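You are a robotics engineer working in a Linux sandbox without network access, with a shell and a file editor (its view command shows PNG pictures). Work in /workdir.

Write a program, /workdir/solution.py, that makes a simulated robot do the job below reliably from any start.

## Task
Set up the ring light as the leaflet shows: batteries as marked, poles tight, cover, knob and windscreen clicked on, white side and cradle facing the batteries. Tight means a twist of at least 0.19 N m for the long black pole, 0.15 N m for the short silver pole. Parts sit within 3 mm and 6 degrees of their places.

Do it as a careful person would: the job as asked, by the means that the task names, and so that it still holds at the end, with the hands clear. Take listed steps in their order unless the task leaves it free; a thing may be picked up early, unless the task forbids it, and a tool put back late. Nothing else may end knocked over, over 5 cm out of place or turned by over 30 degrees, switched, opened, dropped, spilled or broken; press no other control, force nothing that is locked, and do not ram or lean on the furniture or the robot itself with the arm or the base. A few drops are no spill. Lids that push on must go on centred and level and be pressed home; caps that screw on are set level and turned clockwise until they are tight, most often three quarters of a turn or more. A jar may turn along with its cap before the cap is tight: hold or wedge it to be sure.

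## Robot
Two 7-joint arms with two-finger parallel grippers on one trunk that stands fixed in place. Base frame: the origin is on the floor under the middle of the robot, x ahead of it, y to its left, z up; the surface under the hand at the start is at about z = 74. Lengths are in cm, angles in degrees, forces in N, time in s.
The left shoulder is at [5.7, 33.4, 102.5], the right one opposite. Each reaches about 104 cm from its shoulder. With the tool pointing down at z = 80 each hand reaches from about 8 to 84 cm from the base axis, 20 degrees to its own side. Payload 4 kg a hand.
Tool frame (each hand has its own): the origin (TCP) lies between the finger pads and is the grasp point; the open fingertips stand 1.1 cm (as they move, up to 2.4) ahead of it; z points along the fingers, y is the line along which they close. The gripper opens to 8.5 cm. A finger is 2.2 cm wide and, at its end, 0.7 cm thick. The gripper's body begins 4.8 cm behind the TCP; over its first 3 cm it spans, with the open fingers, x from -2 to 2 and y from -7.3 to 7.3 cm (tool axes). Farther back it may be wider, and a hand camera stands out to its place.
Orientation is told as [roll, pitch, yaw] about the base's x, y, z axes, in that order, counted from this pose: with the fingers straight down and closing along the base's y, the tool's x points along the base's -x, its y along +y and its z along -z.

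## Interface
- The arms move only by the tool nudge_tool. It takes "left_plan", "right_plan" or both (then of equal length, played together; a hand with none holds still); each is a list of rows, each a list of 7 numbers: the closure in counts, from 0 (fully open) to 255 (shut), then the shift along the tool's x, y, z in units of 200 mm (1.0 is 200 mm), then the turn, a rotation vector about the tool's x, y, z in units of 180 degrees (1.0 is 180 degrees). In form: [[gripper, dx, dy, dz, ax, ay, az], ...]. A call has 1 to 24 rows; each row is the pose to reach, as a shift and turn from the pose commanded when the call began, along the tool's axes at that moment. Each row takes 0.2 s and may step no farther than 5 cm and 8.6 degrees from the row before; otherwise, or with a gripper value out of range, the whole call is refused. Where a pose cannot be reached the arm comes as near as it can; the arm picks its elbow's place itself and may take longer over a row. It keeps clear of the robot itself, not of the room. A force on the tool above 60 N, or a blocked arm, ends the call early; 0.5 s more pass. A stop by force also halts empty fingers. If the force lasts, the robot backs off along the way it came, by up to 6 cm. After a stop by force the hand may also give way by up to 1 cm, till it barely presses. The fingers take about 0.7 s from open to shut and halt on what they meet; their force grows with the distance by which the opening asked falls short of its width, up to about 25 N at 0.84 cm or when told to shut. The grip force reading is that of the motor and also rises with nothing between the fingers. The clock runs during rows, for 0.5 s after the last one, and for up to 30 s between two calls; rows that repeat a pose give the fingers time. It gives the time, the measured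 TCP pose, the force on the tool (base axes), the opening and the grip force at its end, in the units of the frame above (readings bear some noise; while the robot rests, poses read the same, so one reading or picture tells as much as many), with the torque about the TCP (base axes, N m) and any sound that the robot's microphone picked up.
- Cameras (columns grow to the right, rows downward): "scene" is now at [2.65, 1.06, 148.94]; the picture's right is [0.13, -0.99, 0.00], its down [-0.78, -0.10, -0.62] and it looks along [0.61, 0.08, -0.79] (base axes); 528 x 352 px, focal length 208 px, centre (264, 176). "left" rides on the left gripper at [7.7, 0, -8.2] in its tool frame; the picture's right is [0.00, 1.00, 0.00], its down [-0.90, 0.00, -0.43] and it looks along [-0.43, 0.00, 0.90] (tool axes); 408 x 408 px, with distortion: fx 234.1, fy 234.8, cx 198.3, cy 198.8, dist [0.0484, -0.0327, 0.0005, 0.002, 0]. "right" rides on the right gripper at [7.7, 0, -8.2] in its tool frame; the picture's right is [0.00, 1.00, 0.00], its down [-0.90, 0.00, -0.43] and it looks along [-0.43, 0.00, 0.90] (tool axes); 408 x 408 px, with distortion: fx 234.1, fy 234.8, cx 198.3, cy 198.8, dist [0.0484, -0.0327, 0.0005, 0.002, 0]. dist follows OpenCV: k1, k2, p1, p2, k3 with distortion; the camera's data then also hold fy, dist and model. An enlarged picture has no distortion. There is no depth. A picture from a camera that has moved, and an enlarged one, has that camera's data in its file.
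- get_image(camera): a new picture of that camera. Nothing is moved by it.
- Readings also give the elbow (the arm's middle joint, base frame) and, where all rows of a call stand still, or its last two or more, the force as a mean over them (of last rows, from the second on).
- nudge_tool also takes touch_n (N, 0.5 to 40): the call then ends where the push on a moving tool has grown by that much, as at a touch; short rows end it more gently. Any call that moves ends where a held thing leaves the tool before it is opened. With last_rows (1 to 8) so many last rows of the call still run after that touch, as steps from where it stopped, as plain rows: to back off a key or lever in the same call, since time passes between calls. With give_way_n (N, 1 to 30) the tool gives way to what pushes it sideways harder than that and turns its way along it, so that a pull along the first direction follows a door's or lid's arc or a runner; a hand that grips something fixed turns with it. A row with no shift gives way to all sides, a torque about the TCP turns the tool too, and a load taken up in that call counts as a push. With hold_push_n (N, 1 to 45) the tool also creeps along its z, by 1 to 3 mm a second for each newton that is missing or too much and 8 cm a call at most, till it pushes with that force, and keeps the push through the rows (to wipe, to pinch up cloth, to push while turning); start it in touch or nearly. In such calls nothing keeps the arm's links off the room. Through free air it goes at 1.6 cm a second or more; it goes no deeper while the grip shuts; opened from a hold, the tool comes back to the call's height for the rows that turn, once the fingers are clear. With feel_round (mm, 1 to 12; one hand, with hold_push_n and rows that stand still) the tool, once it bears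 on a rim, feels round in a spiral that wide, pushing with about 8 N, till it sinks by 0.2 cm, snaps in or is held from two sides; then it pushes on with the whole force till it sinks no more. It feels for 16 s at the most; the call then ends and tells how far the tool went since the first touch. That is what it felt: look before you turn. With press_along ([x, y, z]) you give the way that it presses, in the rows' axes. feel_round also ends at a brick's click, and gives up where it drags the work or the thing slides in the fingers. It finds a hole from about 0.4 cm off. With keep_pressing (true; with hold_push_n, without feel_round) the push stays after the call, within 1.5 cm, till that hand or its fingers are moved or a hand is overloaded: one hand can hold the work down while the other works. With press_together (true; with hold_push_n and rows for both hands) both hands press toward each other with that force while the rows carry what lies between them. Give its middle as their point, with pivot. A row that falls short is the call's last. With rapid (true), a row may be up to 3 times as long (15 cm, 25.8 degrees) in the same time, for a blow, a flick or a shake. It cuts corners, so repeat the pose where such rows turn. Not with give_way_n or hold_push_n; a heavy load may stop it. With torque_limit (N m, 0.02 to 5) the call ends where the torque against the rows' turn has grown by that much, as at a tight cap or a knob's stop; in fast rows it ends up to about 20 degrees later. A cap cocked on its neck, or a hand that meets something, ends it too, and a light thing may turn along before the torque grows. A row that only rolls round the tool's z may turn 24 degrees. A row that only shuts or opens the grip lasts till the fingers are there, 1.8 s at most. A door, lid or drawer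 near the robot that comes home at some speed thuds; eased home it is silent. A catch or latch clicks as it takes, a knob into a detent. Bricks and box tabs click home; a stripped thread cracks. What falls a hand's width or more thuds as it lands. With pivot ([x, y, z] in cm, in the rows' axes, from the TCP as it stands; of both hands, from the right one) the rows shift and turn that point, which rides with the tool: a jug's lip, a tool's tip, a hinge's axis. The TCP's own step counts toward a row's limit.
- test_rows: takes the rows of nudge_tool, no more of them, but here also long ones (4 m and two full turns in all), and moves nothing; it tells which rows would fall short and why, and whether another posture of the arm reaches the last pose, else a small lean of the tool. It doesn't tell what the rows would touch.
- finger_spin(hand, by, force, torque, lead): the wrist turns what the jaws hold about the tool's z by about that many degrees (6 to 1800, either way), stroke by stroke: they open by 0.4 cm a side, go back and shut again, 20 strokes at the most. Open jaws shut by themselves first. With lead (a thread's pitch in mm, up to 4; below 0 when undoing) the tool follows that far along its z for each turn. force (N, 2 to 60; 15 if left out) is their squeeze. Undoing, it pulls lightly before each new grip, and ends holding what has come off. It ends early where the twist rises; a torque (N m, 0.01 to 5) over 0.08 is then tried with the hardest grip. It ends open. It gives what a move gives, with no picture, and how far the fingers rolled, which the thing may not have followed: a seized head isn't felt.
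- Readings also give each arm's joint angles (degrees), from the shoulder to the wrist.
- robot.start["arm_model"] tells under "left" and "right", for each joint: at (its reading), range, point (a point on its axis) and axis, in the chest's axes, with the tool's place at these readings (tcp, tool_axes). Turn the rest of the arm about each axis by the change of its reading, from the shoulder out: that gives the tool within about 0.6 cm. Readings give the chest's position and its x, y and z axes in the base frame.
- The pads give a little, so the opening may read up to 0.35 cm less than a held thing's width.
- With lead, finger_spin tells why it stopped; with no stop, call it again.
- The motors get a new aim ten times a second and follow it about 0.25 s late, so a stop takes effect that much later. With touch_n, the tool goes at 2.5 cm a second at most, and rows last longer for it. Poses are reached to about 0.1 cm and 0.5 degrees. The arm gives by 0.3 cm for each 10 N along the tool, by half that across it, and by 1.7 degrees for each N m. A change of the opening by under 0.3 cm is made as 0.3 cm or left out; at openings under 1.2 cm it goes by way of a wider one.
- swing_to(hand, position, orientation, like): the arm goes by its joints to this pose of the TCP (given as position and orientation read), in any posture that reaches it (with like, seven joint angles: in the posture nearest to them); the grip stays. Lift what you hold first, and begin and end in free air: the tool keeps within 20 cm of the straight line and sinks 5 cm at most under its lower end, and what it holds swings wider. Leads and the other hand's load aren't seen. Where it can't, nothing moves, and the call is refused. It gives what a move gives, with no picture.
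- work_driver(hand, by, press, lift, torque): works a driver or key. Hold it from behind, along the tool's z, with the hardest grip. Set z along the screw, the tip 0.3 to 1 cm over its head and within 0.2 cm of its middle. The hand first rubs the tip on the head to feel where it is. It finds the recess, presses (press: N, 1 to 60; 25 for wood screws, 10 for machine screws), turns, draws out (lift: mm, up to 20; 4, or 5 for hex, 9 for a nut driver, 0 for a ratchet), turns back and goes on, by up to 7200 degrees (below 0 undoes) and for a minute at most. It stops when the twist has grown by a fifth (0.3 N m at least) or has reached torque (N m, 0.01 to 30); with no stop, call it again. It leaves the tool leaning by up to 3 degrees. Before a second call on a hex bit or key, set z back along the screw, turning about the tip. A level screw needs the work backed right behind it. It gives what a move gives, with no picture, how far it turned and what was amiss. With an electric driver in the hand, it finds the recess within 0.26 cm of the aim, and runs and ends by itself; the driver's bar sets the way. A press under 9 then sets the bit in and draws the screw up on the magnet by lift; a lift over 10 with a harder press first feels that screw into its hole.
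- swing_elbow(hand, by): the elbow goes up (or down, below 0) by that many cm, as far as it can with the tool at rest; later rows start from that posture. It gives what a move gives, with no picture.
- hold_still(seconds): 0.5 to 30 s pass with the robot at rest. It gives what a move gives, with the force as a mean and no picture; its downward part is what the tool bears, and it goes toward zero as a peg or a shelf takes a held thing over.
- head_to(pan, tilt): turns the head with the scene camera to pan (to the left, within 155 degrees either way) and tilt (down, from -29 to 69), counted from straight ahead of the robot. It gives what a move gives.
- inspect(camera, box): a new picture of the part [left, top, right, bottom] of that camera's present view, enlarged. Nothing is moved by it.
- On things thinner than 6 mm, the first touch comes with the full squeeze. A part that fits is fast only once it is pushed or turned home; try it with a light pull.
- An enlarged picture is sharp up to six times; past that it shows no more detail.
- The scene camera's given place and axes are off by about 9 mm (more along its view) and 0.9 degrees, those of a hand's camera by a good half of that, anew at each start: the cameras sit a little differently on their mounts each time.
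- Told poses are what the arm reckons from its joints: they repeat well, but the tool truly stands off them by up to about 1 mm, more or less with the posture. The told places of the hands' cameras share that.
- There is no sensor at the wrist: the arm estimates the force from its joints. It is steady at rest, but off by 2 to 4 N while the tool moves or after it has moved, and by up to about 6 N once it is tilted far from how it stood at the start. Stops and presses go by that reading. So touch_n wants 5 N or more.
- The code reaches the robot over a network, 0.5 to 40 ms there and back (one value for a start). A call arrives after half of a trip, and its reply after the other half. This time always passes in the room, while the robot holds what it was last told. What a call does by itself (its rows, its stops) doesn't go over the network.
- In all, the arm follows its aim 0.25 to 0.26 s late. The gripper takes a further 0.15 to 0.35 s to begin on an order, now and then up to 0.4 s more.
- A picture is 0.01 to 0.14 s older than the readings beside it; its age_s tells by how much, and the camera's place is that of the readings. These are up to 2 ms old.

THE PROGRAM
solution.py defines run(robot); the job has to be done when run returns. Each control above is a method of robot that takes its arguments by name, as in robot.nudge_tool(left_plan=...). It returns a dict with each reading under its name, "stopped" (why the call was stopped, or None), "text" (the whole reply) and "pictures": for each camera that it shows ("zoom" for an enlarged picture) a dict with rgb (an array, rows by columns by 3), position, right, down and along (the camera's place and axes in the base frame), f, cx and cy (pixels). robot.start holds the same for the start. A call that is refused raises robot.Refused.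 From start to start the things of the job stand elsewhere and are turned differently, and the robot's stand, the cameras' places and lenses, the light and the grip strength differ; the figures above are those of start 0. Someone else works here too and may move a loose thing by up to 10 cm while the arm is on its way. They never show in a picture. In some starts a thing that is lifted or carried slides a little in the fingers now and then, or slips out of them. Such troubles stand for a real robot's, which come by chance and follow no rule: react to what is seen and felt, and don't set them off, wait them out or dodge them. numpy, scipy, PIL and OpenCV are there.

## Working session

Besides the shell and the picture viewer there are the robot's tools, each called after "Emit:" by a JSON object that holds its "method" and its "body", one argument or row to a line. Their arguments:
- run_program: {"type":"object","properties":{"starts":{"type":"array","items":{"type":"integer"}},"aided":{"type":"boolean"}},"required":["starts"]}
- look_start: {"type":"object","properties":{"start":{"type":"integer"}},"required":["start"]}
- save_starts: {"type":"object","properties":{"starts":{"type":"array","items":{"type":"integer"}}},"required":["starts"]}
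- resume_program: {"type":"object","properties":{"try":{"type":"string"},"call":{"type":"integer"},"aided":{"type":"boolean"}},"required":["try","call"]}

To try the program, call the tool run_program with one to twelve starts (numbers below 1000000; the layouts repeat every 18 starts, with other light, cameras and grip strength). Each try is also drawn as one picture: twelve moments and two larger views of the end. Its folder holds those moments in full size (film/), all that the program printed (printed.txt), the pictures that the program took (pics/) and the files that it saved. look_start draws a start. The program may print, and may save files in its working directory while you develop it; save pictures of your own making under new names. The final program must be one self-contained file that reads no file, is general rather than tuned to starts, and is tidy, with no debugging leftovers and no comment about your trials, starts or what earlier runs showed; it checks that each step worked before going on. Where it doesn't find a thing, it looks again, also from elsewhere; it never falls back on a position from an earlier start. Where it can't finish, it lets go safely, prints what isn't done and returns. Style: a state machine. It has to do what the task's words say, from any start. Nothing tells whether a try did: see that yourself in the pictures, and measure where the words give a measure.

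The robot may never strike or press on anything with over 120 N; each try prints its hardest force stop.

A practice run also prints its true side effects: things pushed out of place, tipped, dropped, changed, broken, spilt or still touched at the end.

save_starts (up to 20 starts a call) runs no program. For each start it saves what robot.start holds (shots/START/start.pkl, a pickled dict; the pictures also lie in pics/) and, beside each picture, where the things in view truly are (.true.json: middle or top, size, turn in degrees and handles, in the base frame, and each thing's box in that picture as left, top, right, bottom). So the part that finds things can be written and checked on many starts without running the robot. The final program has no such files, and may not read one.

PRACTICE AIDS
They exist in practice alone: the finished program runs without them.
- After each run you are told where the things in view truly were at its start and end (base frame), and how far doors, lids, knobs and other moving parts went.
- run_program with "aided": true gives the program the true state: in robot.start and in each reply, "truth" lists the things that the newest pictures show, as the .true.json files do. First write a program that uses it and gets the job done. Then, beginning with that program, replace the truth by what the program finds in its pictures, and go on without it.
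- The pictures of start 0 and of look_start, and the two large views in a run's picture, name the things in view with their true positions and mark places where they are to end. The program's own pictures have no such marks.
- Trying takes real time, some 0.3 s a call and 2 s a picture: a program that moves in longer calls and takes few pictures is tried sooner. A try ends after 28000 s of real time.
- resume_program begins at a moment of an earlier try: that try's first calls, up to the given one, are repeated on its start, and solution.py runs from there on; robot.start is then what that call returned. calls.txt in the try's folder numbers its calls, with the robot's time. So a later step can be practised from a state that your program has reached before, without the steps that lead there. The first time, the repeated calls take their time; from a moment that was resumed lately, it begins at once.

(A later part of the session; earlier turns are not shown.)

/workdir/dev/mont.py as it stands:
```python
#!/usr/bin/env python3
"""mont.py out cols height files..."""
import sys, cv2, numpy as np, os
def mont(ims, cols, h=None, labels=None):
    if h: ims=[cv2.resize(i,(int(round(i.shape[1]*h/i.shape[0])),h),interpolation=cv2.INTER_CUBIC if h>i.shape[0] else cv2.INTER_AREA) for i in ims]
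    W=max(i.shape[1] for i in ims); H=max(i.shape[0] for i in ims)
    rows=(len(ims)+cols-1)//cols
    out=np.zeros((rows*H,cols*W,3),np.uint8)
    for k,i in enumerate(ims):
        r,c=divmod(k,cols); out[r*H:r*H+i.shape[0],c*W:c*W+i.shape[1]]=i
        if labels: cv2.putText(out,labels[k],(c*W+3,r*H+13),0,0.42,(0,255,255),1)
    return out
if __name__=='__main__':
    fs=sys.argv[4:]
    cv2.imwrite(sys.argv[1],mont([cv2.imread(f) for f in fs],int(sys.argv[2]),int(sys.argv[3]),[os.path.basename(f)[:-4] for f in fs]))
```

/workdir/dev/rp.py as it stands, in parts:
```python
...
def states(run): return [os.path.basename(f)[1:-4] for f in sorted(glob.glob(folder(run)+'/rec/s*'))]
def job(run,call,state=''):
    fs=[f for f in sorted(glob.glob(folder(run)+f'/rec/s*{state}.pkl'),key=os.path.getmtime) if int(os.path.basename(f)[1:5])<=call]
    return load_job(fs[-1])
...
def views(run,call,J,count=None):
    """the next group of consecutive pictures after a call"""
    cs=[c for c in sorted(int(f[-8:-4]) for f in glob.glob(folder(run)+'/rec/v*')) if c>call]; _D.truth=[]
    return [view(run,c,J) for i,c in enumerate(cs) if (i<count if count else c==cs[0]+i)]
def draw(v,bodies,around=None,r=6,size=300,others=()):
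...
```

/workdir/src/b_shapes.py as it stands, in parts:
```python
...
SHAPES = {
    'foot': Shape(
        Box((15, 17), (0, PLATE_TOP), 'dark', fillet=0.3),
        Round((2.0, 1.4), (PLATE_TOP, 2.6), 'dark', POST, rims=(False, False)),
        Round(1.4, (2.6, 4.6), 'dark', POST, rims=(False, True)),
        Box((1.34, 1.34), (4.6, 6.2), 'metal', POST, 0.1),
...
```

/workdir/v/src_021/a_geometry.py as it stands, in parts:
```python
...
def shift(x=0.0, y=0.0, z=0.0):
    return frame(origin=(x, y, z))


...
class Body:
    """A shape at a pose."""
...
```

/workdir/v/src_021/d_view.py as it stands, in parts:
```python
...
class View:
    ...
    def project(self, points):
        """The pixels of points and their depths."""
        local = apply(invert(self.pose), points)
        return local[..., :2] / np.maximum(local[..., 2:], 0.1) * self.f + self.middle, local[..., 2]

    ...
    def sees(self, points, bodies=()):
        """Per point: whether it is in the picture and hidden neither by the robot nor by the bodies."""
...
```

Emit:
{"method": "run_program", "body": {
  "starts": [13,15,25,29,20,27],
  "aided": true
}}

```text
start 13: the program ran to its end; ended at 658 s after 439 calls; force stops 0; side effects: none; picture: runs/025_start13/film.png
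truly, at the start (base frame, cm): ring light foot middle [68.5, -3.0, 77.8], turned -90.0 degrees; crossbar middle [74.8, 21.1, 76.3], turned -83.0 degrees; small light ring middle [74.0, -29.3, 84.4], turned -83.0 degrees; phone cradle middle [62.8, -35.1, 79.6], turned -83.0 degrees; microphone middle [69.5, -18.8, 79.3], turned -26.0 degrees; battery middle [55.1, 30.9, 75.3], turned 154.0 degrees; battery middle [57.8, 22.0, 75.8], turned 115.0 degrees; battery middle [68.8, 22.8, 75.8], turned -94.0 degrees; battery cover middle [59.7, 13.3, 76.7], turned 70.0 degrees; dimmer knob middle [62.7, 34.1, 74.9], turned 108.0 degrees; long black pole middle [57.1, -45.5, 75.2], turned -18.0 degrees; short silver pole middle [72.3, -14.0, 78.6], turned -118.0 degrees; foam windscreen middle [53.7, -17.0, 76.4], turned -91.0 degrees; ring parts board middle [67.2, -27.0, 75.5], turned -83.0 degrees; battery parts board middle [68.4, 20.3, 74.9], turned -83.0 degrees
truly, at the end (base frame, cm): ring light foot middle [64.7, -4.5, 77.8], turned -91.0 degrees; crossbar middle [74.9, 21.1, 76.3], turned -83.0 degrees; small light ring middle [74.0, -29.3, 84.4], turned -83.0 degrees; phone cradle middle [62.8, -35.1, 79.6], turned -83.0 degrees; microphone middle [69.5, -18.8, 79.3], turned -26.0 degrees; battery middle [58.8, -2.0, 76.4], turned -91.0 degrees; battery middle [61.8, -2.0, 76.3], turned -90.0 degrees; battery middle [64.8, -2.0, 76.3], turned -91.0 degrees; battery cover middle [61.8, -2.0, 77.2], turned 89.0 degrees; dimmer knob middle [63.4, 4.8, 74.9], turned -43.0 degrees; long black pole middle [57.1, -45.5, 75.2], turned -18.0 degrees; short silver pole middle [72.3, -14.0, 78.6], turned -118.0 degrees; foam windscreen middle [53.7, -17.0, 76.4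], turned -91.0 degrees
halted 4

start 15: the program ran to its end; ended at 451 s after 279 calls; force stops 0; side effects: none; picture: runs/025_start15/film.png
truly, at the start (base frame, cm): ring light foot middle [58.5, 7.0, 77.8], turned -90.0 degrees; crossbar middle [62.9, 40.6, 76.3], turned 86.0 degrees; small light ring middle [65.4, -18.5, 84.4], turned -83.0 degrees; phone cradle middle [54.2, -24.4, 79.6], turned -83.0 degrees; microphone middle [53.7, -7.3, 79.3], turned 10.0 degrees; battery middle [61.6, 20.7, 75.8], turned 114.0 degrees; battery middle [50.1, 47.4, 74.7], turned -130.0 degrees; battery middle [47.3, 49.2, 74.7], turned 8.0 degrees; battery cover middle [52.8, 23.0, 76.7], turned -9.0 degrees; dimmer knob middle [44.1, 18.9, 75.4], turned -93.0 degrees; long black pole middle [60.6, -34.5, 75.3], turned 16.0 degrees; short silver pole middle [58.6, -24.3, 78.6], turned -10.0 degrees; foam windscreen middle [44.5, -19.6, 75.7], turned 107.0 degrees; battery parts board middle [56.0, 31.3, 74.9], turned -91.0 degrees; ring parts board middle [58.6, -16.3, 75.5], turned -83.0 degrees
truly, at the end (base frame, cm): ring light foot middle [58.5, 7.0, 77.8], turned -90.0 degrees; crossbar middle [62.9, 40.6, 76.3], turned 86.0 degrees; small light ring middle [65.4, -18.5, 84.4], turned -83.0 degrees; phone cradle middle [54.2, -24.4, 79.6], turned -83.0 degrees; microphone middle [53.7, -7.3, 79.3], turned 10.0 degrees; battery middle [58.5, 9.5, 76.3], turned -90.0 degrees; battery middle [50.6, 46.9, 74.7], turned -130.0 degrees; battery middle [48.7, 46.9, 74.7], turned 49.0 degrees; battery cover middle [52.8, 23.0, 76.7], turned -9.0 degrees; dimmer knob middle [44.1, 18.9, 75.4], turned -93.0 degrees; long black pole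 middle [60.6, -34.5, 75.3], turned 16.0 degrees; short silver pole middle [58.6, -24.3, 78.6], turned -10.0 degrees; foam windscreen middle [44.5, -19.6, 75.7], turned 107.0 degrees; ring parts board middle [58.6, -16.3, 75.5], turned -83.0 degrees
halted 1

start 25: the program ran to its end; ended at 673 s after 458 calls; force stops 0; side effects: none; picture: runs/025_start25/film.png
truly, at the start (base frame, cm): ring light foot middle [58.5, -8.0, 77.8], turned -90.0 degrees; crossbar middle [64.9, 16.1, 76.3], turned -92.0 degrees; small light ring middle [61.7, -34.1, 84.4], turned -82.0 degrees; phone cradle middle [50.6, -40.2, 79.6], turned -82.0 degrees; microphone middle [68.6, -23.7, 75.4], turned 103.0 degrees; battery middle [55.3, 27.8, 75.8], turned -75.0 degrees; battery middle [60.4, 23.8, 75.8], turned -88.0 degrees; battery middle [57.6, 20.0, 75.8], turned 59.0 degrees; battery cover middle [56.2, 6.1, 76.7], turned 179.0 degrees; dimmer knob middle [60.5, 30.7, 75.3], turned 30.0 degrees; long black pole middle [56.6, -31.7, 79.3], turned 115.0 degrees; short silver pole middle [55.8, -42.7, 78.6], turned 122.0 degrees; foam windscreen middle [44.6, -28.7, 77.0], turned -110.0 degrees; ring parts board middle [54.9, -32.0, 75.5], turned -82.0 degrees; battery parts board middle [58.4, 16.4, 74.9], turned -92.0 degrees
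truly, at the end (base frame, cm): ring light foot middle [58.5, -8.0, 77.8], turned -90.0 degrees; crossbar middle [64.9, 16.1, 76.3], turned -92.0 degrees; small light ring middle [61.7, -34.1, 84.4], turned -82.0 degrees; phone cradle middle [50.6, -40.2, 79.6], turned -82.0 degrees; microphone middle [68.6, -23.7, 75.4], turned 103.0 degrees; battery middle [58.6, -5.5, 76.3], turned -90.0 degrees; battery middle [52.6, -5.5, 76.3], turned -91.0 degrees; battery middle [55.6, -5.5, 76.3], turned -90.0 degrees; battery cover middle [55.5, -5.5, 77.2], turned 90.0 degrees; dimmer knob middle [59.5, 0.7, 74.9], turned -75.0 degrees; long black pole middle [56.6, -31.7, 79.3], turned 115.0 degrees; short silver pole middle [55.8, -42.7, 78.6], turned 122.0 degrees; foam windscreen middle [44.6, -28.7, 77.0], turned -110.0 degrees; battery parts board middle [58.4, 16.4, 74.9], turned -92.0 degrees; ring parts board middle [54.9, -32.0, 75.5], turned -82.0 degrees
halted 4

start 29: the program ran to its end; ended at 1346 s after 756 calls; force stops 0; side effects: none; picture: runs/025_start29/film.png
truly, at the start (base frame, cm): ring light foot middle [64.7, 2.8, 77.8], turned 1.0 degrees; crossbar middle [77.5, 23.6, 76.3], turned 91.0 degrees; small light ring middle [76.6, -26.0, 84.4], turned -93.0 degrees; phone cradle middle [64.6, -29.8, 79.6], turned -93.0 degrees; microphone middle [73.8, -5.5, 75.0], turned -4.0 degrees; battery middle [73.6, 43.3, 74.7], turned -138.0 degrees; battery middle [71.7, 29.8, 75.8], turned -21.0 degrees; battery middle [65.8, 27.2, 75.8], turned 119.0 degrees; battery cover middle [66.1, 20.1, 76.7], turned -93.0 degrees; dimmer knob middle [70.6, 41.1, 75.3], turned -22.0 degrees; long black pole middle [71.9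, -28.5, 79.3], turned 131.0 degrees; short silver pole middle [82.1, -23.4, 77.5], turned -167.0 degrees; foam windscreen middle [71.9, -22.7, 77.0], turned -24.0 degrees; battery parts board middle [70.9, 26.9, 74.9], turned -93.0 degrees; ring parts board middle [70.3, -22.6, 75.5], turned -93.0 degrees
truly, at the end (base frame, cm): ring light foot middle [64.7, 2.8, 77.8], turned 1.0 degrees; crossbar middle [64.7, 8.3, 79.8], turned -179.0 degrees; small light ring middle [94.2, -3.6, 78.6], turned 98.0 degrees; phone cradle middle [64.6, -29.8, 79.6], turned -93.0 degrees; microphone middle [73.8, -5.5, 75.0], turned -4.0 degrees; battery middle [62.2, -0.2, 76.3], turned 1.0 degrees; battery middle [62.2, 2.8, 76.3], turned 1.0 degrees; battery middle [62.3, -3.2, 76.3], turned 0.0 degrees; battery cover middle [62.2, -0.2, 77.2], turned -179.0 degrees; dimmer knob middle [69.3, -1.6, 76.8], turned -137.0 degrees; long black pole middle [64.6, 8.3, 84.4], turned 33.0 degrees; short silver pole middle [64.6, 8.3, 90.7], turned -135.0 degrees; foam windscreen middle [71.9, -22.7, 77.0], turned -24.0 degrees; battery parts board middle [70.9, 26.9, 74.9], turned -93.0 degrees; ring parts board middle [70.3, -22.6, 75.5], turned -93.0 degrees; A-marked shoe rack shelf middle [102.0, 10.7, 75.9], turned 6.0 degrees
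halted 8

start 20: the program ran to its end; ended at 521 s after 348 calls; force stops 0; side effects: none; picture: runs/025_start20/film.png
truly, at the start (base frame, cm): ring light foot middle [58.5, 7.0, 77.8], turned -90.0 degrees; crossbar middle [60.4, 32.3, 76.3], turned -87.0 degrees; small light ring middle [63.0, -23.9, 84.4], turned -93.0 degrees; phone cradle middle [51.1, -27.9, 79.6], turned -93.0 degrees; microphone middle [58.8, -8.0, 79.3], turned 39.0 degrees; battery middle [69.0, 27.8, 74.7], turned -82.0 degrees; battery middle [54.6, 44.2, 75.8], turned -91.0 degrees; battery middle [47.2, 34.7, 76.2], turned 3.0 degrees; battery cover middle [49.8, 26.7, 76.7], turned -131.0 degrees; dimmer knob middle [54.4, 16.8, 75.2], turned 16.0 degrees; long black pole middle [73.9, -19.6, 75.3], turned 84.0 degrees; short silver pole middle [46.6, -24.6, 78.6], turned -5.0 degrees; foam windscreen middle [49.9, -7.8, 77.0], turned 162.0 degrees; ring parts board middle [56.7, -20.6, 75.5], turned -93.0 degrees; battery parts board middle [53.9, 31.9, 74.9], turned -87.0 degrees
truly, at the end (base frame, cm): ring light foot middle [58.5, 7.0, 77.8], turned -90.0 degrees; crossbar middle [60.4, 32.3, 76.3], turned -87.0 degrees; small light ring middle [63.0, -23.9, 84.4], turned -93.0 degrees; phone cradle middle [51.1, -27.9, 79.6], turned -93.0 degrees; microphone middle [58.8, -8.0, 79.3], turned 39.0 degrees; battery middle [58.5, 9.5, 76.3], turned -89.0 degrees; battery middle [55.6, 9.5, 76.3], turned -90.0 degrees; battery middle [52.5, 9.5, 76.5], turned -90.0 degrees; battery cover middle [55.5, 9.5, 77.2], turned -90.0 degrees; dimmer knob middle [54.2, 16.3, 75.2], turned 1.0 degrees; long black pole middle [73.9, -19.6, 75.3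], turned 84.0 degrees; short silver pole middle [46.6, -24.6, 78.6], turned -5.0 degrees; foam windscreen middle [49.9, -7.8, 77.0], turned 162.0 degrees; battery parts board middle [53.9, 32.0, 74.9], turned -87.0 degrees; ring parts board middle [56.7, -20.6, 75.5], turned -93.0 degrees; A-marked shoe rack shelf middle [86.5, 15.5, 75.9], turned 5.0 degrees
halted 4

start 27: the program ran to its end; ended at 1377 s after 853 calls; force stops 0; side effects: none; picture: runs/025_start27/film.png
truly, at the start (base frame, cm): ring light foot middle [54.1, 1.9, 77.8], turned 179.0 degrees; crossbar middle [71.0, 28.9, 76.3], turned 73.0 degrees; small light ring middle [67.5, -25.5, 84.4], turned -90.0 degrees; phone cradle middle [55.7, -30.0, 79.6], turned -90.0 degrees; microphone middle [72.8, -8.5, 78.2], turned 156.0 degrees; battery middle [62.2, 30.6, 75.8], turned -169.0 degrees; battery middle [54.5, 32.8, 76.2], turned 0.0 degrees; battery middle [52.6, 19.4, 75.8], turned -29.0 degrees; battery cover middle [71.8, 11.9, 76.3], turned -88.0 degrees; dimmer knob middle [49.1, 38.0, 74.9], turned 156.0 degrees; long black pole middle [72.9, -24.8, 78.2], turned 172.0 degrees; short silver pole middle [61.1, -40.2, 75.2], turned -14.0 degrees; foam windscreen middle [53.6, -10.6, 77.0], turned -51.0 degrees; battery parts board middle [61.0, 26.5, 74.9], turned -90.0 degrees; ring parts board middle [61.0, -22.5, 75.5], turned -90.0 degrees
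truly, at the end (base frame, cm): ring light foot middle [53.6, 2.0, 77.8], turned -180.0 degrees; crossbar middle [53.6, -3.4, 79.8], turned 1.0 degrees; small light ring middle [53.6, -3.5, 101.5], turned -180.0 degrees; phone cradle middle [64.1, -3.0, 83.5], turned -180.0 degrees; microphone middle [43.1, -3.5, 83.2], turned -90.0 degrees; battery middle [56.1, 2.0, 76.3], turned -179.0 degrees; battery middle [56.1, 8.0, 76.3], turned -180.0 degrees; battery middle [56.1, 5.0, 76.3], turned -179.0 degrees; battery cover middle [56.1, 5.0, 77.2], turned 180.0 degrees; dimmer knob middle [49.1, 6.5, 76.8], turned 137.0 degrees; long black pole middle [53.6, -3.5, 84.4], turned 88.0 degrees; short silver pole middle [53.6, -3.5, 90.7], turned 124.0 degrees; foam windscreen middle [43.1, -3.5, 87.1], turned -45.0 degrees; battery parts board middle [61.0, 26.5, 74.9], turned -90.0 degrees; ring parts board middle [61.0, -22.5, 75.5], turned -90.0 degrees
The ring light is set up.
```

```bash
cd /workdir; for d in runs/025_*; do echo "== $d"; grep -n '!!' $d/log.txt | cut -c1-110; done
```

```text
== runs/025_start13
69:!! approach, battery: the battery is not where it was
108:!! carry, battery: TEST DROP [66.  9. 82.]
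303:!! carry, knob: TEST DROP [61.  4. 83.]
328:!! choose, knob: no grip was found
347:!! choose, knob: no grip was found
366:!! choose, knob: no grip was found
368:!! halted 4
== runs/025_start15
57:!! align, battery: stopped in row 1 (left hand): the held thing left the tool; the commanded pose is now th
135:!! grip, battery: the fingers missed the battery
178:!! choose, battery: no grip was found
197:!! choose, battery: no grip was found
216:!! choose, battery: no grip was found
218:!! halted 1
== runs/025_start20
104:!! carry, battery: TEST DROP [55. 39. 81.]
217:!! carry, cover: TEST DROP [54. 15. 85.]
315:!! choose, knob: not found: knob
317:!! halted 4
== runs/025_start25
55:!! carry, battery: TEST DROP [59. -0. 83.]
95:!! carry, battery: TEST DROP [58. 18. 81.]
136:!! carry, battery: TEST DROP [52. 14. 80.]
339:!! carry, knob: TEST DROP [55. -5. 84.]
364:!! choose, knob: no grip was found
383:!! choose, knob: no grip was found
402:!! choose, knob: no grip was found
404:!! halted 4
== runs/025_start27
89:!! carry, battery: TEST DROP [54. 13. 82.]
200:!! carry, battery: TEST DROP [55. 27. 82.]
318:!! carry, knob: TEST DROP [49. 38. 81.]
437:!! carry, black pole: TEST DROP [ 65. -24.  97.]
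477:!! carry, black pole: TEST DROP [ 73. -25.  86.]
661:!! carry, microphone: TEST DROP [62. -7. 96.]
850:!! The ring light is set up.
== runs/025_start29
51:!! carry, battery: TEST DROP [63.  4. 85.]
154:!! carry, battery: TEST DROP [72. 39. 82.]
237:!! carry, battery: TEST DROP [63.  6. 86.]
274:!! carry, battery: stopped in row 5 (left hand): the held thing left the tool; the commanded pose is now t
280:!! recover, battery: swing_to was refused: it found no way there; nothing moved
480:!! carry, black pole: TEST DROP [ 70. -28.  89.]
580:!! carry, silver pole: TEST DROP [ 68. -26.  95.]
691:!! halted 8
```

```bash
cd /workdir && f(){ sed -n $2,$3p runs/025_$1/log.txt | grep -v '      #\|polar\|line up' | cut -c1-${4:-150}; echo; }; f start13 304 328; f start25 340 364; f start15 125 178;  f start20 255 315; cat > /tmp/a.py <<'E'
exec(open('/workdir/dev/rp.py').read())
ims=[]
for run,at in (('025_start13',(63.4,4.8,75)),('025_start25',(59.5,.7,75)),('025_start15',(49.5,47,75)),('025_start20',(54.2,16.3,75))):
    c=int([s for s in states(run) if 'SURVEY' in s][-1][:4]); J=job(run,9999); vs=views(run,c,J,12)
    b=Body('k',SHAPES['knob'],shift(*at)); vs=sorted([v for v in vs if v.sees(np.array([at],float))[0]],key=lambda v:-v.f/v.project(np.array(at,float))[1])
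    ims+=[draw(v,J.scene.loose,at,5,250,J.scene.found) for v in vs[:5]]
cv2.imwrite('/workdir/v/a.png',mont(ims,5))
E
python /tmp/a.py
```

```text
RECOVER knob call 333 t=489 real 889
SURVEY knob call 337 t=500 real 896
    review knob 0.04 141
  LOST knob
  adopt knob [0.64 0.61 0.59 0.53 0.53] [63.4   4.85 74.9 ] yaw -2.0 tilt 180.0 | err [-0.    0.05 -0.  ] yaw -43 tilt 180
CHOOSE knob call 371 t=535 real 942
!! choose, knob: no grip was found

RECOVER knob call 352 t=522 real 878
SURVEY knob call 356 t=532 real 885
    review knob 0.06 144
  LOST knob
  adopt knob [0.67 0.66 0.57 0.56 0.48] [59.46  0.65 74.86] yaw -141.6 tilt 175.3 | err [-0.04 -0.05 -0.04] yaw -75 tilt 180
CHOOSE knob call 390 t=570 real 937
!! choose, knob: no grip was found

  plan battery left final=True cost 3.5 w 1.4 tilt 30>30 grip [ 2.06 -0.02  2.23] pick [50.32 47.7  76.75] put [55.47  9.78 78.4 ]
APPROACH battery call 131 t=205 real 478
  adopt battery [0.63 0.58 0.57 0.54 0.54] [50.16 47.54 74.69] yaw -130.2 tilt 90.0 | err [ 0.06  0.14 -0.01] yaw -130 tilt 18
  moved 0.04 0.5
    has_grip gap 0.08 [0.03]
GRIP battery call 137 t=218 real 491
!! grip, battery: the fingers missed the battery
RECOVER battery call 139 t=227 real 498
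SURVEY battery call 143 t=236 real 504
    review battery 0.06 374
  LOST battery
    review battery 0.28 371
  adopt battery [0.18 0.18 0.18 0.18 0.18] [48.69 46.85 74.7 ] yaw 49.2 tilt 90.0 | err [-0.01 -0.05 -0.  ] yaw 49 tilt 18
  adopt battery [0.45 0.45 0.45 0.45 0.43] [50.52 47.   74.64] yaw -129.8 tilt 90.0 | err [-0.08  0.1  -0.06] yaw -130 tilt 108
  adopt battery [0.47 0.47 0.47 0.4  0.34] [48.69 46.85 74.67] yaw 49.1 tilt 91.0 | err [-0.01 -0.05 -0.03] yaw 49 tilt 18
  adopt battery [0.5  0.46 0.43 0.43 0.39] [50.54 47.   74.64] yaw -130.5 tilt 90.1 | err [-0.06  0.1  -0.06] yaw -130 tilt 108
CHOOSE battery call 211 t=322 real 646
!! choose, battery: no grip was found

  adopt cover [0.65 0.6  0.56 0.56 0.38] [53.32 15.83 76.88] yaw -86.7 tilt 23.9 | err [ 0.02 -0.07 -0.02] yaw -87 tilt 24
  adopt knob [0.22 0.18 0.16 0.15 0.15] [75.46 63.17 74.91] yaw -0.6 tilt 180.0 | err [21.16 46.87 -0.29] yaw 2 tilt 90
  adopt cover [0.64 0.59 0.55 0.55 0.38] [53.31 15.83 76.89] yaw -86.8 tilt 23.9 | err [ 0.01 -0.07 -0.01] yaw -87 tilt 24
  adopt knob [] None
CHOOSE cover call 317 t=470 real 866
  plan cover left final=True cost 1.2 w 1.2 tilt 24>0 grip [0.   0.   4.57] pick [53.24 17.03 79.61] put [55.52  9.45 80.17]
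APPROACH cover call 317 t=470 real 866
  adopt cover [0.62 0.57 0.53 0.53 0.23] [53.27 15.9  76.83] yaw -86.8 tilt 23.9 | err [-0.03 -0.   -0.07] yaw -87 tilt 24
  moved 0.10 0.1
GRIP cover call 323 t=494 real 885
CARRY cover call 326 t=502 real 890
ALIGN cover call 328 t=504 real 893
    assembly [58.48  6.94 77.76] yaw -90.1 tilt 0.4 | err [-0.02 -0.06 -0.04] yaw -90 tilt 0 [0.64 0.36 0.39 0.46] [297  31  21  49] []
    slips 0.53 best 0.53
    held 0.57 [55.43  9.59 80.53] yaw -90.0 tilt 0.3 | err [-0.07 -0.01 -0.07] yaw -90 tilt 0 in hand [-0.09 -0.04  0.04] [-0.4  0.5 -0. ] views [ 0. 
  align 1.06 0.5 [ 0.07 -0.15 -1.04]
    assembly [58.47  6.95 77.76] yaw -90.0 tilt 0.4 | err [-0.03 -0.05 -0.04] yaw -90 tilt 0 [0.61 0.17 0.17 0.44] [270   5   5  22] []
    slips 0.52 best 0.52
    held 0.54 [55.43  9.43 79.56] yaw -89.9 tilt 0.8 | err [-0.07  0.03 -0.04] yaw -90 tilt 1 in hand [-0.02  0.02 -0.03] [ 0.3  0.1 -0.1] views [ 0.0
  align 0.10 0.5 [ 0.05  0.04 -0.07]
LOWER cover call 336 t=510 real 908
  height 0.14
  height -0.04 1
RELEASE cover call 341 t=518 real 915
CHECK cover call 343 t=520 real 917
    assembly [58.5   6.94 77.76] yaw -90.2 tilt 0.4 | err [ 0.   -0.06 -0.04] yaw -90 tilt 0 [0.64 0.   0.   0.  ] [221   0   0   0] []
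  seated? 0.53 n241 0.05 0.5 [-0.04 -0.01  0.02] [ 0.2 -0.2  0.4] [55.49  9.5  77.2 ] yaw -89.8 tilt 0.2 | err [-0.01  0.    0.  ] yaw -90 tilt 0
CHOOSE knob call 346 t=520 real 920
!! choose, knob: not found: knob
```

View /workdir/v/a.png

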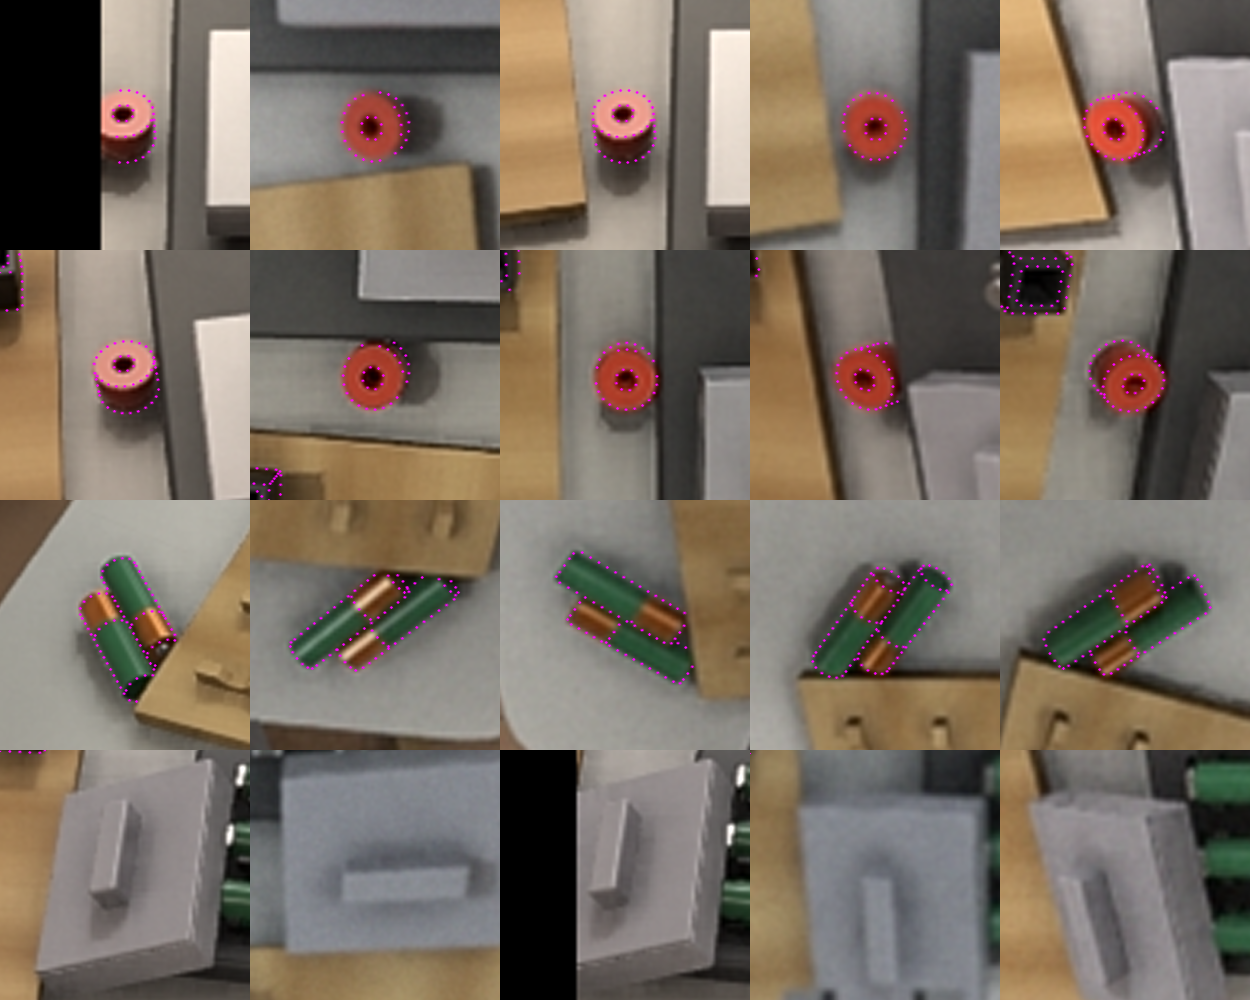

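```bash
cd /workdir && grep -n 'adopt ring\|plan ring\|plan silver\|LOST ring\|adopt silver' runs/025_start29/log.txt | cut -c1-190; sed -n 270,284p runs/025_start29/log.txt | cut -c1-140; sed -n 572,586p runs/025_start29/log.txt | cut -c1-140; sed -n 130,135p runs/025_start15/log.txt | cut -c1-140
```

```text
22:  adopt ring [0.54 0.51 0.22 0.22 0.21] [ 76.64 -26.07  84.39] yaw -93.3 tilt 0.1 | err [ 0.04 -0.07 -0.01] yaw -93 tilt 0
33:  adopt silver pole [0.8  0.73 0.54 0.53 0.52] [ 82.08 -23.5   77.51] yaw 0.2 tilt 0.0 | err [-0.02 -0.1   0.01] yaw -167 tilt 0
562:  plan ring right final=False cost 5.4 w 2.1 tilt 15>15 grip [ 6.98 -0.   12.03] pick [ 76.24 -33.04  87.12] put [ 58.18 -16.97  87.24]
568:  adopt ring [0.54 0.5  0.49 0.46 0.46] [ 76.56 -26.11  84.39] yaw -93.3 tilt 0.0 | err [-0.04 -0.11 -0.01] yaw -93 tilt 0
600:  LOST ring
602:  adopt ring [0.29 0.29 0.26 0.24 0.24] [90.03 -2.15 78.17] yaw -82.6 tilt 88.9 | err [-4.17  1.45 -0.43] yaw 98 tilt 90
617:  adopt ring [0.29 0.28 0.24 0.24 0.23] [90.18 -4.08 75.04] yaw -176.6 tilt 90.1 | err [-4.02 -0.48 -3.56] yaw 98 tilt 90
632:  adopt ring [0.27 0.25 0.25 0.24 0.22] [90.22 -4.08 75.01] yaw -176.2 tilt 90.2 | err [-3.98 -0.48 -3.59] yaw 98 tilt 90
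635:  plan silver pole right final=True cost 0.7 w 2.5 tilt 15>15 grip [-0.18  0.    4.58] pick [ 81.9  -23.49  78.59] put [64.64  8.19 91.91]
639:  adopt silver pole [0.69 0.66 0.64 0.61 0.61] [ 82.08 -23.45  77.51] yaw 3.5 tilt 0.0 | err [-0.02 -0.05  0.01] yaw -167 tilt 0
      #297 nudge l1 t=477  [67.02  1.75 78.48] F [0.2 1.5 2. ] w 1.4 39.0   
      #298 nudge l4 t=478  [67.03  1.73 80.21] F [ 0.3 -0.1 -0.5] w 1.4 39.1   
CARRY battery call 298 t=478 real 888
      #300 nudge l15 t=480  [68.23  4.22 82.83] F [ 0.6 -0.1 -0.5] w 0.0 31.2   stopped in row 5 (left hand): the held thing left the tool; 
!! carry, battery: stopped in row 5 (left hand): the held thing left the tool; the commanded pose is now the measured one
RECOVER battery call 300 t=480 real 890
      #301 nudge l1 t=481  [68.21  4.22 82.8 ] F [-1.2  1.6 -0.4] w 1.0 0.1   
      #302 nudge l6 t=483  [68.11  5.03 86.8 ] F [ 0.2 -0.1 -2. ] w 1.0 0.0   
      #303 nudge l11 t=486  [ 66.83   5.47 107.89] F [ 0.8 -0.8  0.1] w 1.0 0.1   
      #304 REFUSED swing_to it found no way there; nothing moved
!! recover, battery: swing_to was refused: it found no way there; nothing moved
RECOVER battery call 304 t=486 real 894
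      #305 nudge l1 t=487  [ 66.84   5.48 107.94] F [-0.2 -0.2  0.7] w 1.88 0.0   
      #306 nudge l6 t=488  [ 64.78   6.95 111.96] F [ 0.7 -0.4 -1. ] w 1.88 0.0   
      #307 nudge l1 t=489  [ 64.79   6.9  111.89] F [ 0.7 -0.4 -1. ] w 1.88 0.2   
      #591 nudge r13 t=970 {'touch_n': 7.0} [ 76.14 -33.16  87.18] F [-0.7  0.7 -2.2] w 6.24 0.0   
      #592 nudge r1 t=971  [ 76.22 -33.14  87.24] F [-0.1  0.4 -0.9] w 2.08 38.8   
      #593 nudge r6 t=973  [ 76.16 -33.06  89.89] F [ 0.3  0.1 -4.6] w 2.08 38.3   
CARRY silver pole call 593 t=973 real 1451
      #595 nudge r8 t=976  [ 68.34 -26.02  94.75] F [ 0.1 -0.1 -2.2] w 2.08 39.1   
      #596 nudge r1 t=977  [ 68.34 -26.03  94.76] F [-0.5 -0.1 -0.4] w 3.24 0.1   
      #597 nudge r1 t=978  [ 68.34 -26.03  94.76] F [-0.5 -0.1 -0.5] w 0.0 27.6 thud  
      #598 nudge r3 t=980  [ 68.34 -26.03  94.76] F [-0.6 -0.1 -0.5] w 0.0 28.0   
!! carry, silver pole: TEST DROP [ 68. -26.  95.]
RECOVER silver pole call 598 t=980 real 1459
      #599 nudge r1 t=981  [ 68.34 -26.03  94.76] F [-0.5  0.  -0.5] w 1.0 0.0   
      #600 nudge r6 t=982  [ 67.96 -26.37  98.72] F [-0.4  0.8 -3.5] w 1.0 0.1   
      #601 nudge r5 t=984  [ 67.94 -26.36 107.92] F [-0.5 -0.6 -1.1] w 1.0 0.1   
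      #602 swing r t=990  [ 42.4  -31.19 112.11] F [-0.8  0.8 -3.1] w 1.0 0.1   
SURVEY silver pole call 602 t=990 real 1466
  moved 0.04 0.5
    has_grip gap 0.08 [0.03]
GRIP battery call 137 t=218 real 491
      #138 nudge l11 t=222 {'touch_n': 7.0} [50.34 47.68 76.79] F [-0.3 -0.2  1.6] w 7.41 0.1   
      #139 nudge l1 t=227  [50.32 47.69 76.82] F [0.  0.  3.1] w 2.71 21.9   
!! grip, battery: the fingers missed the battery
```

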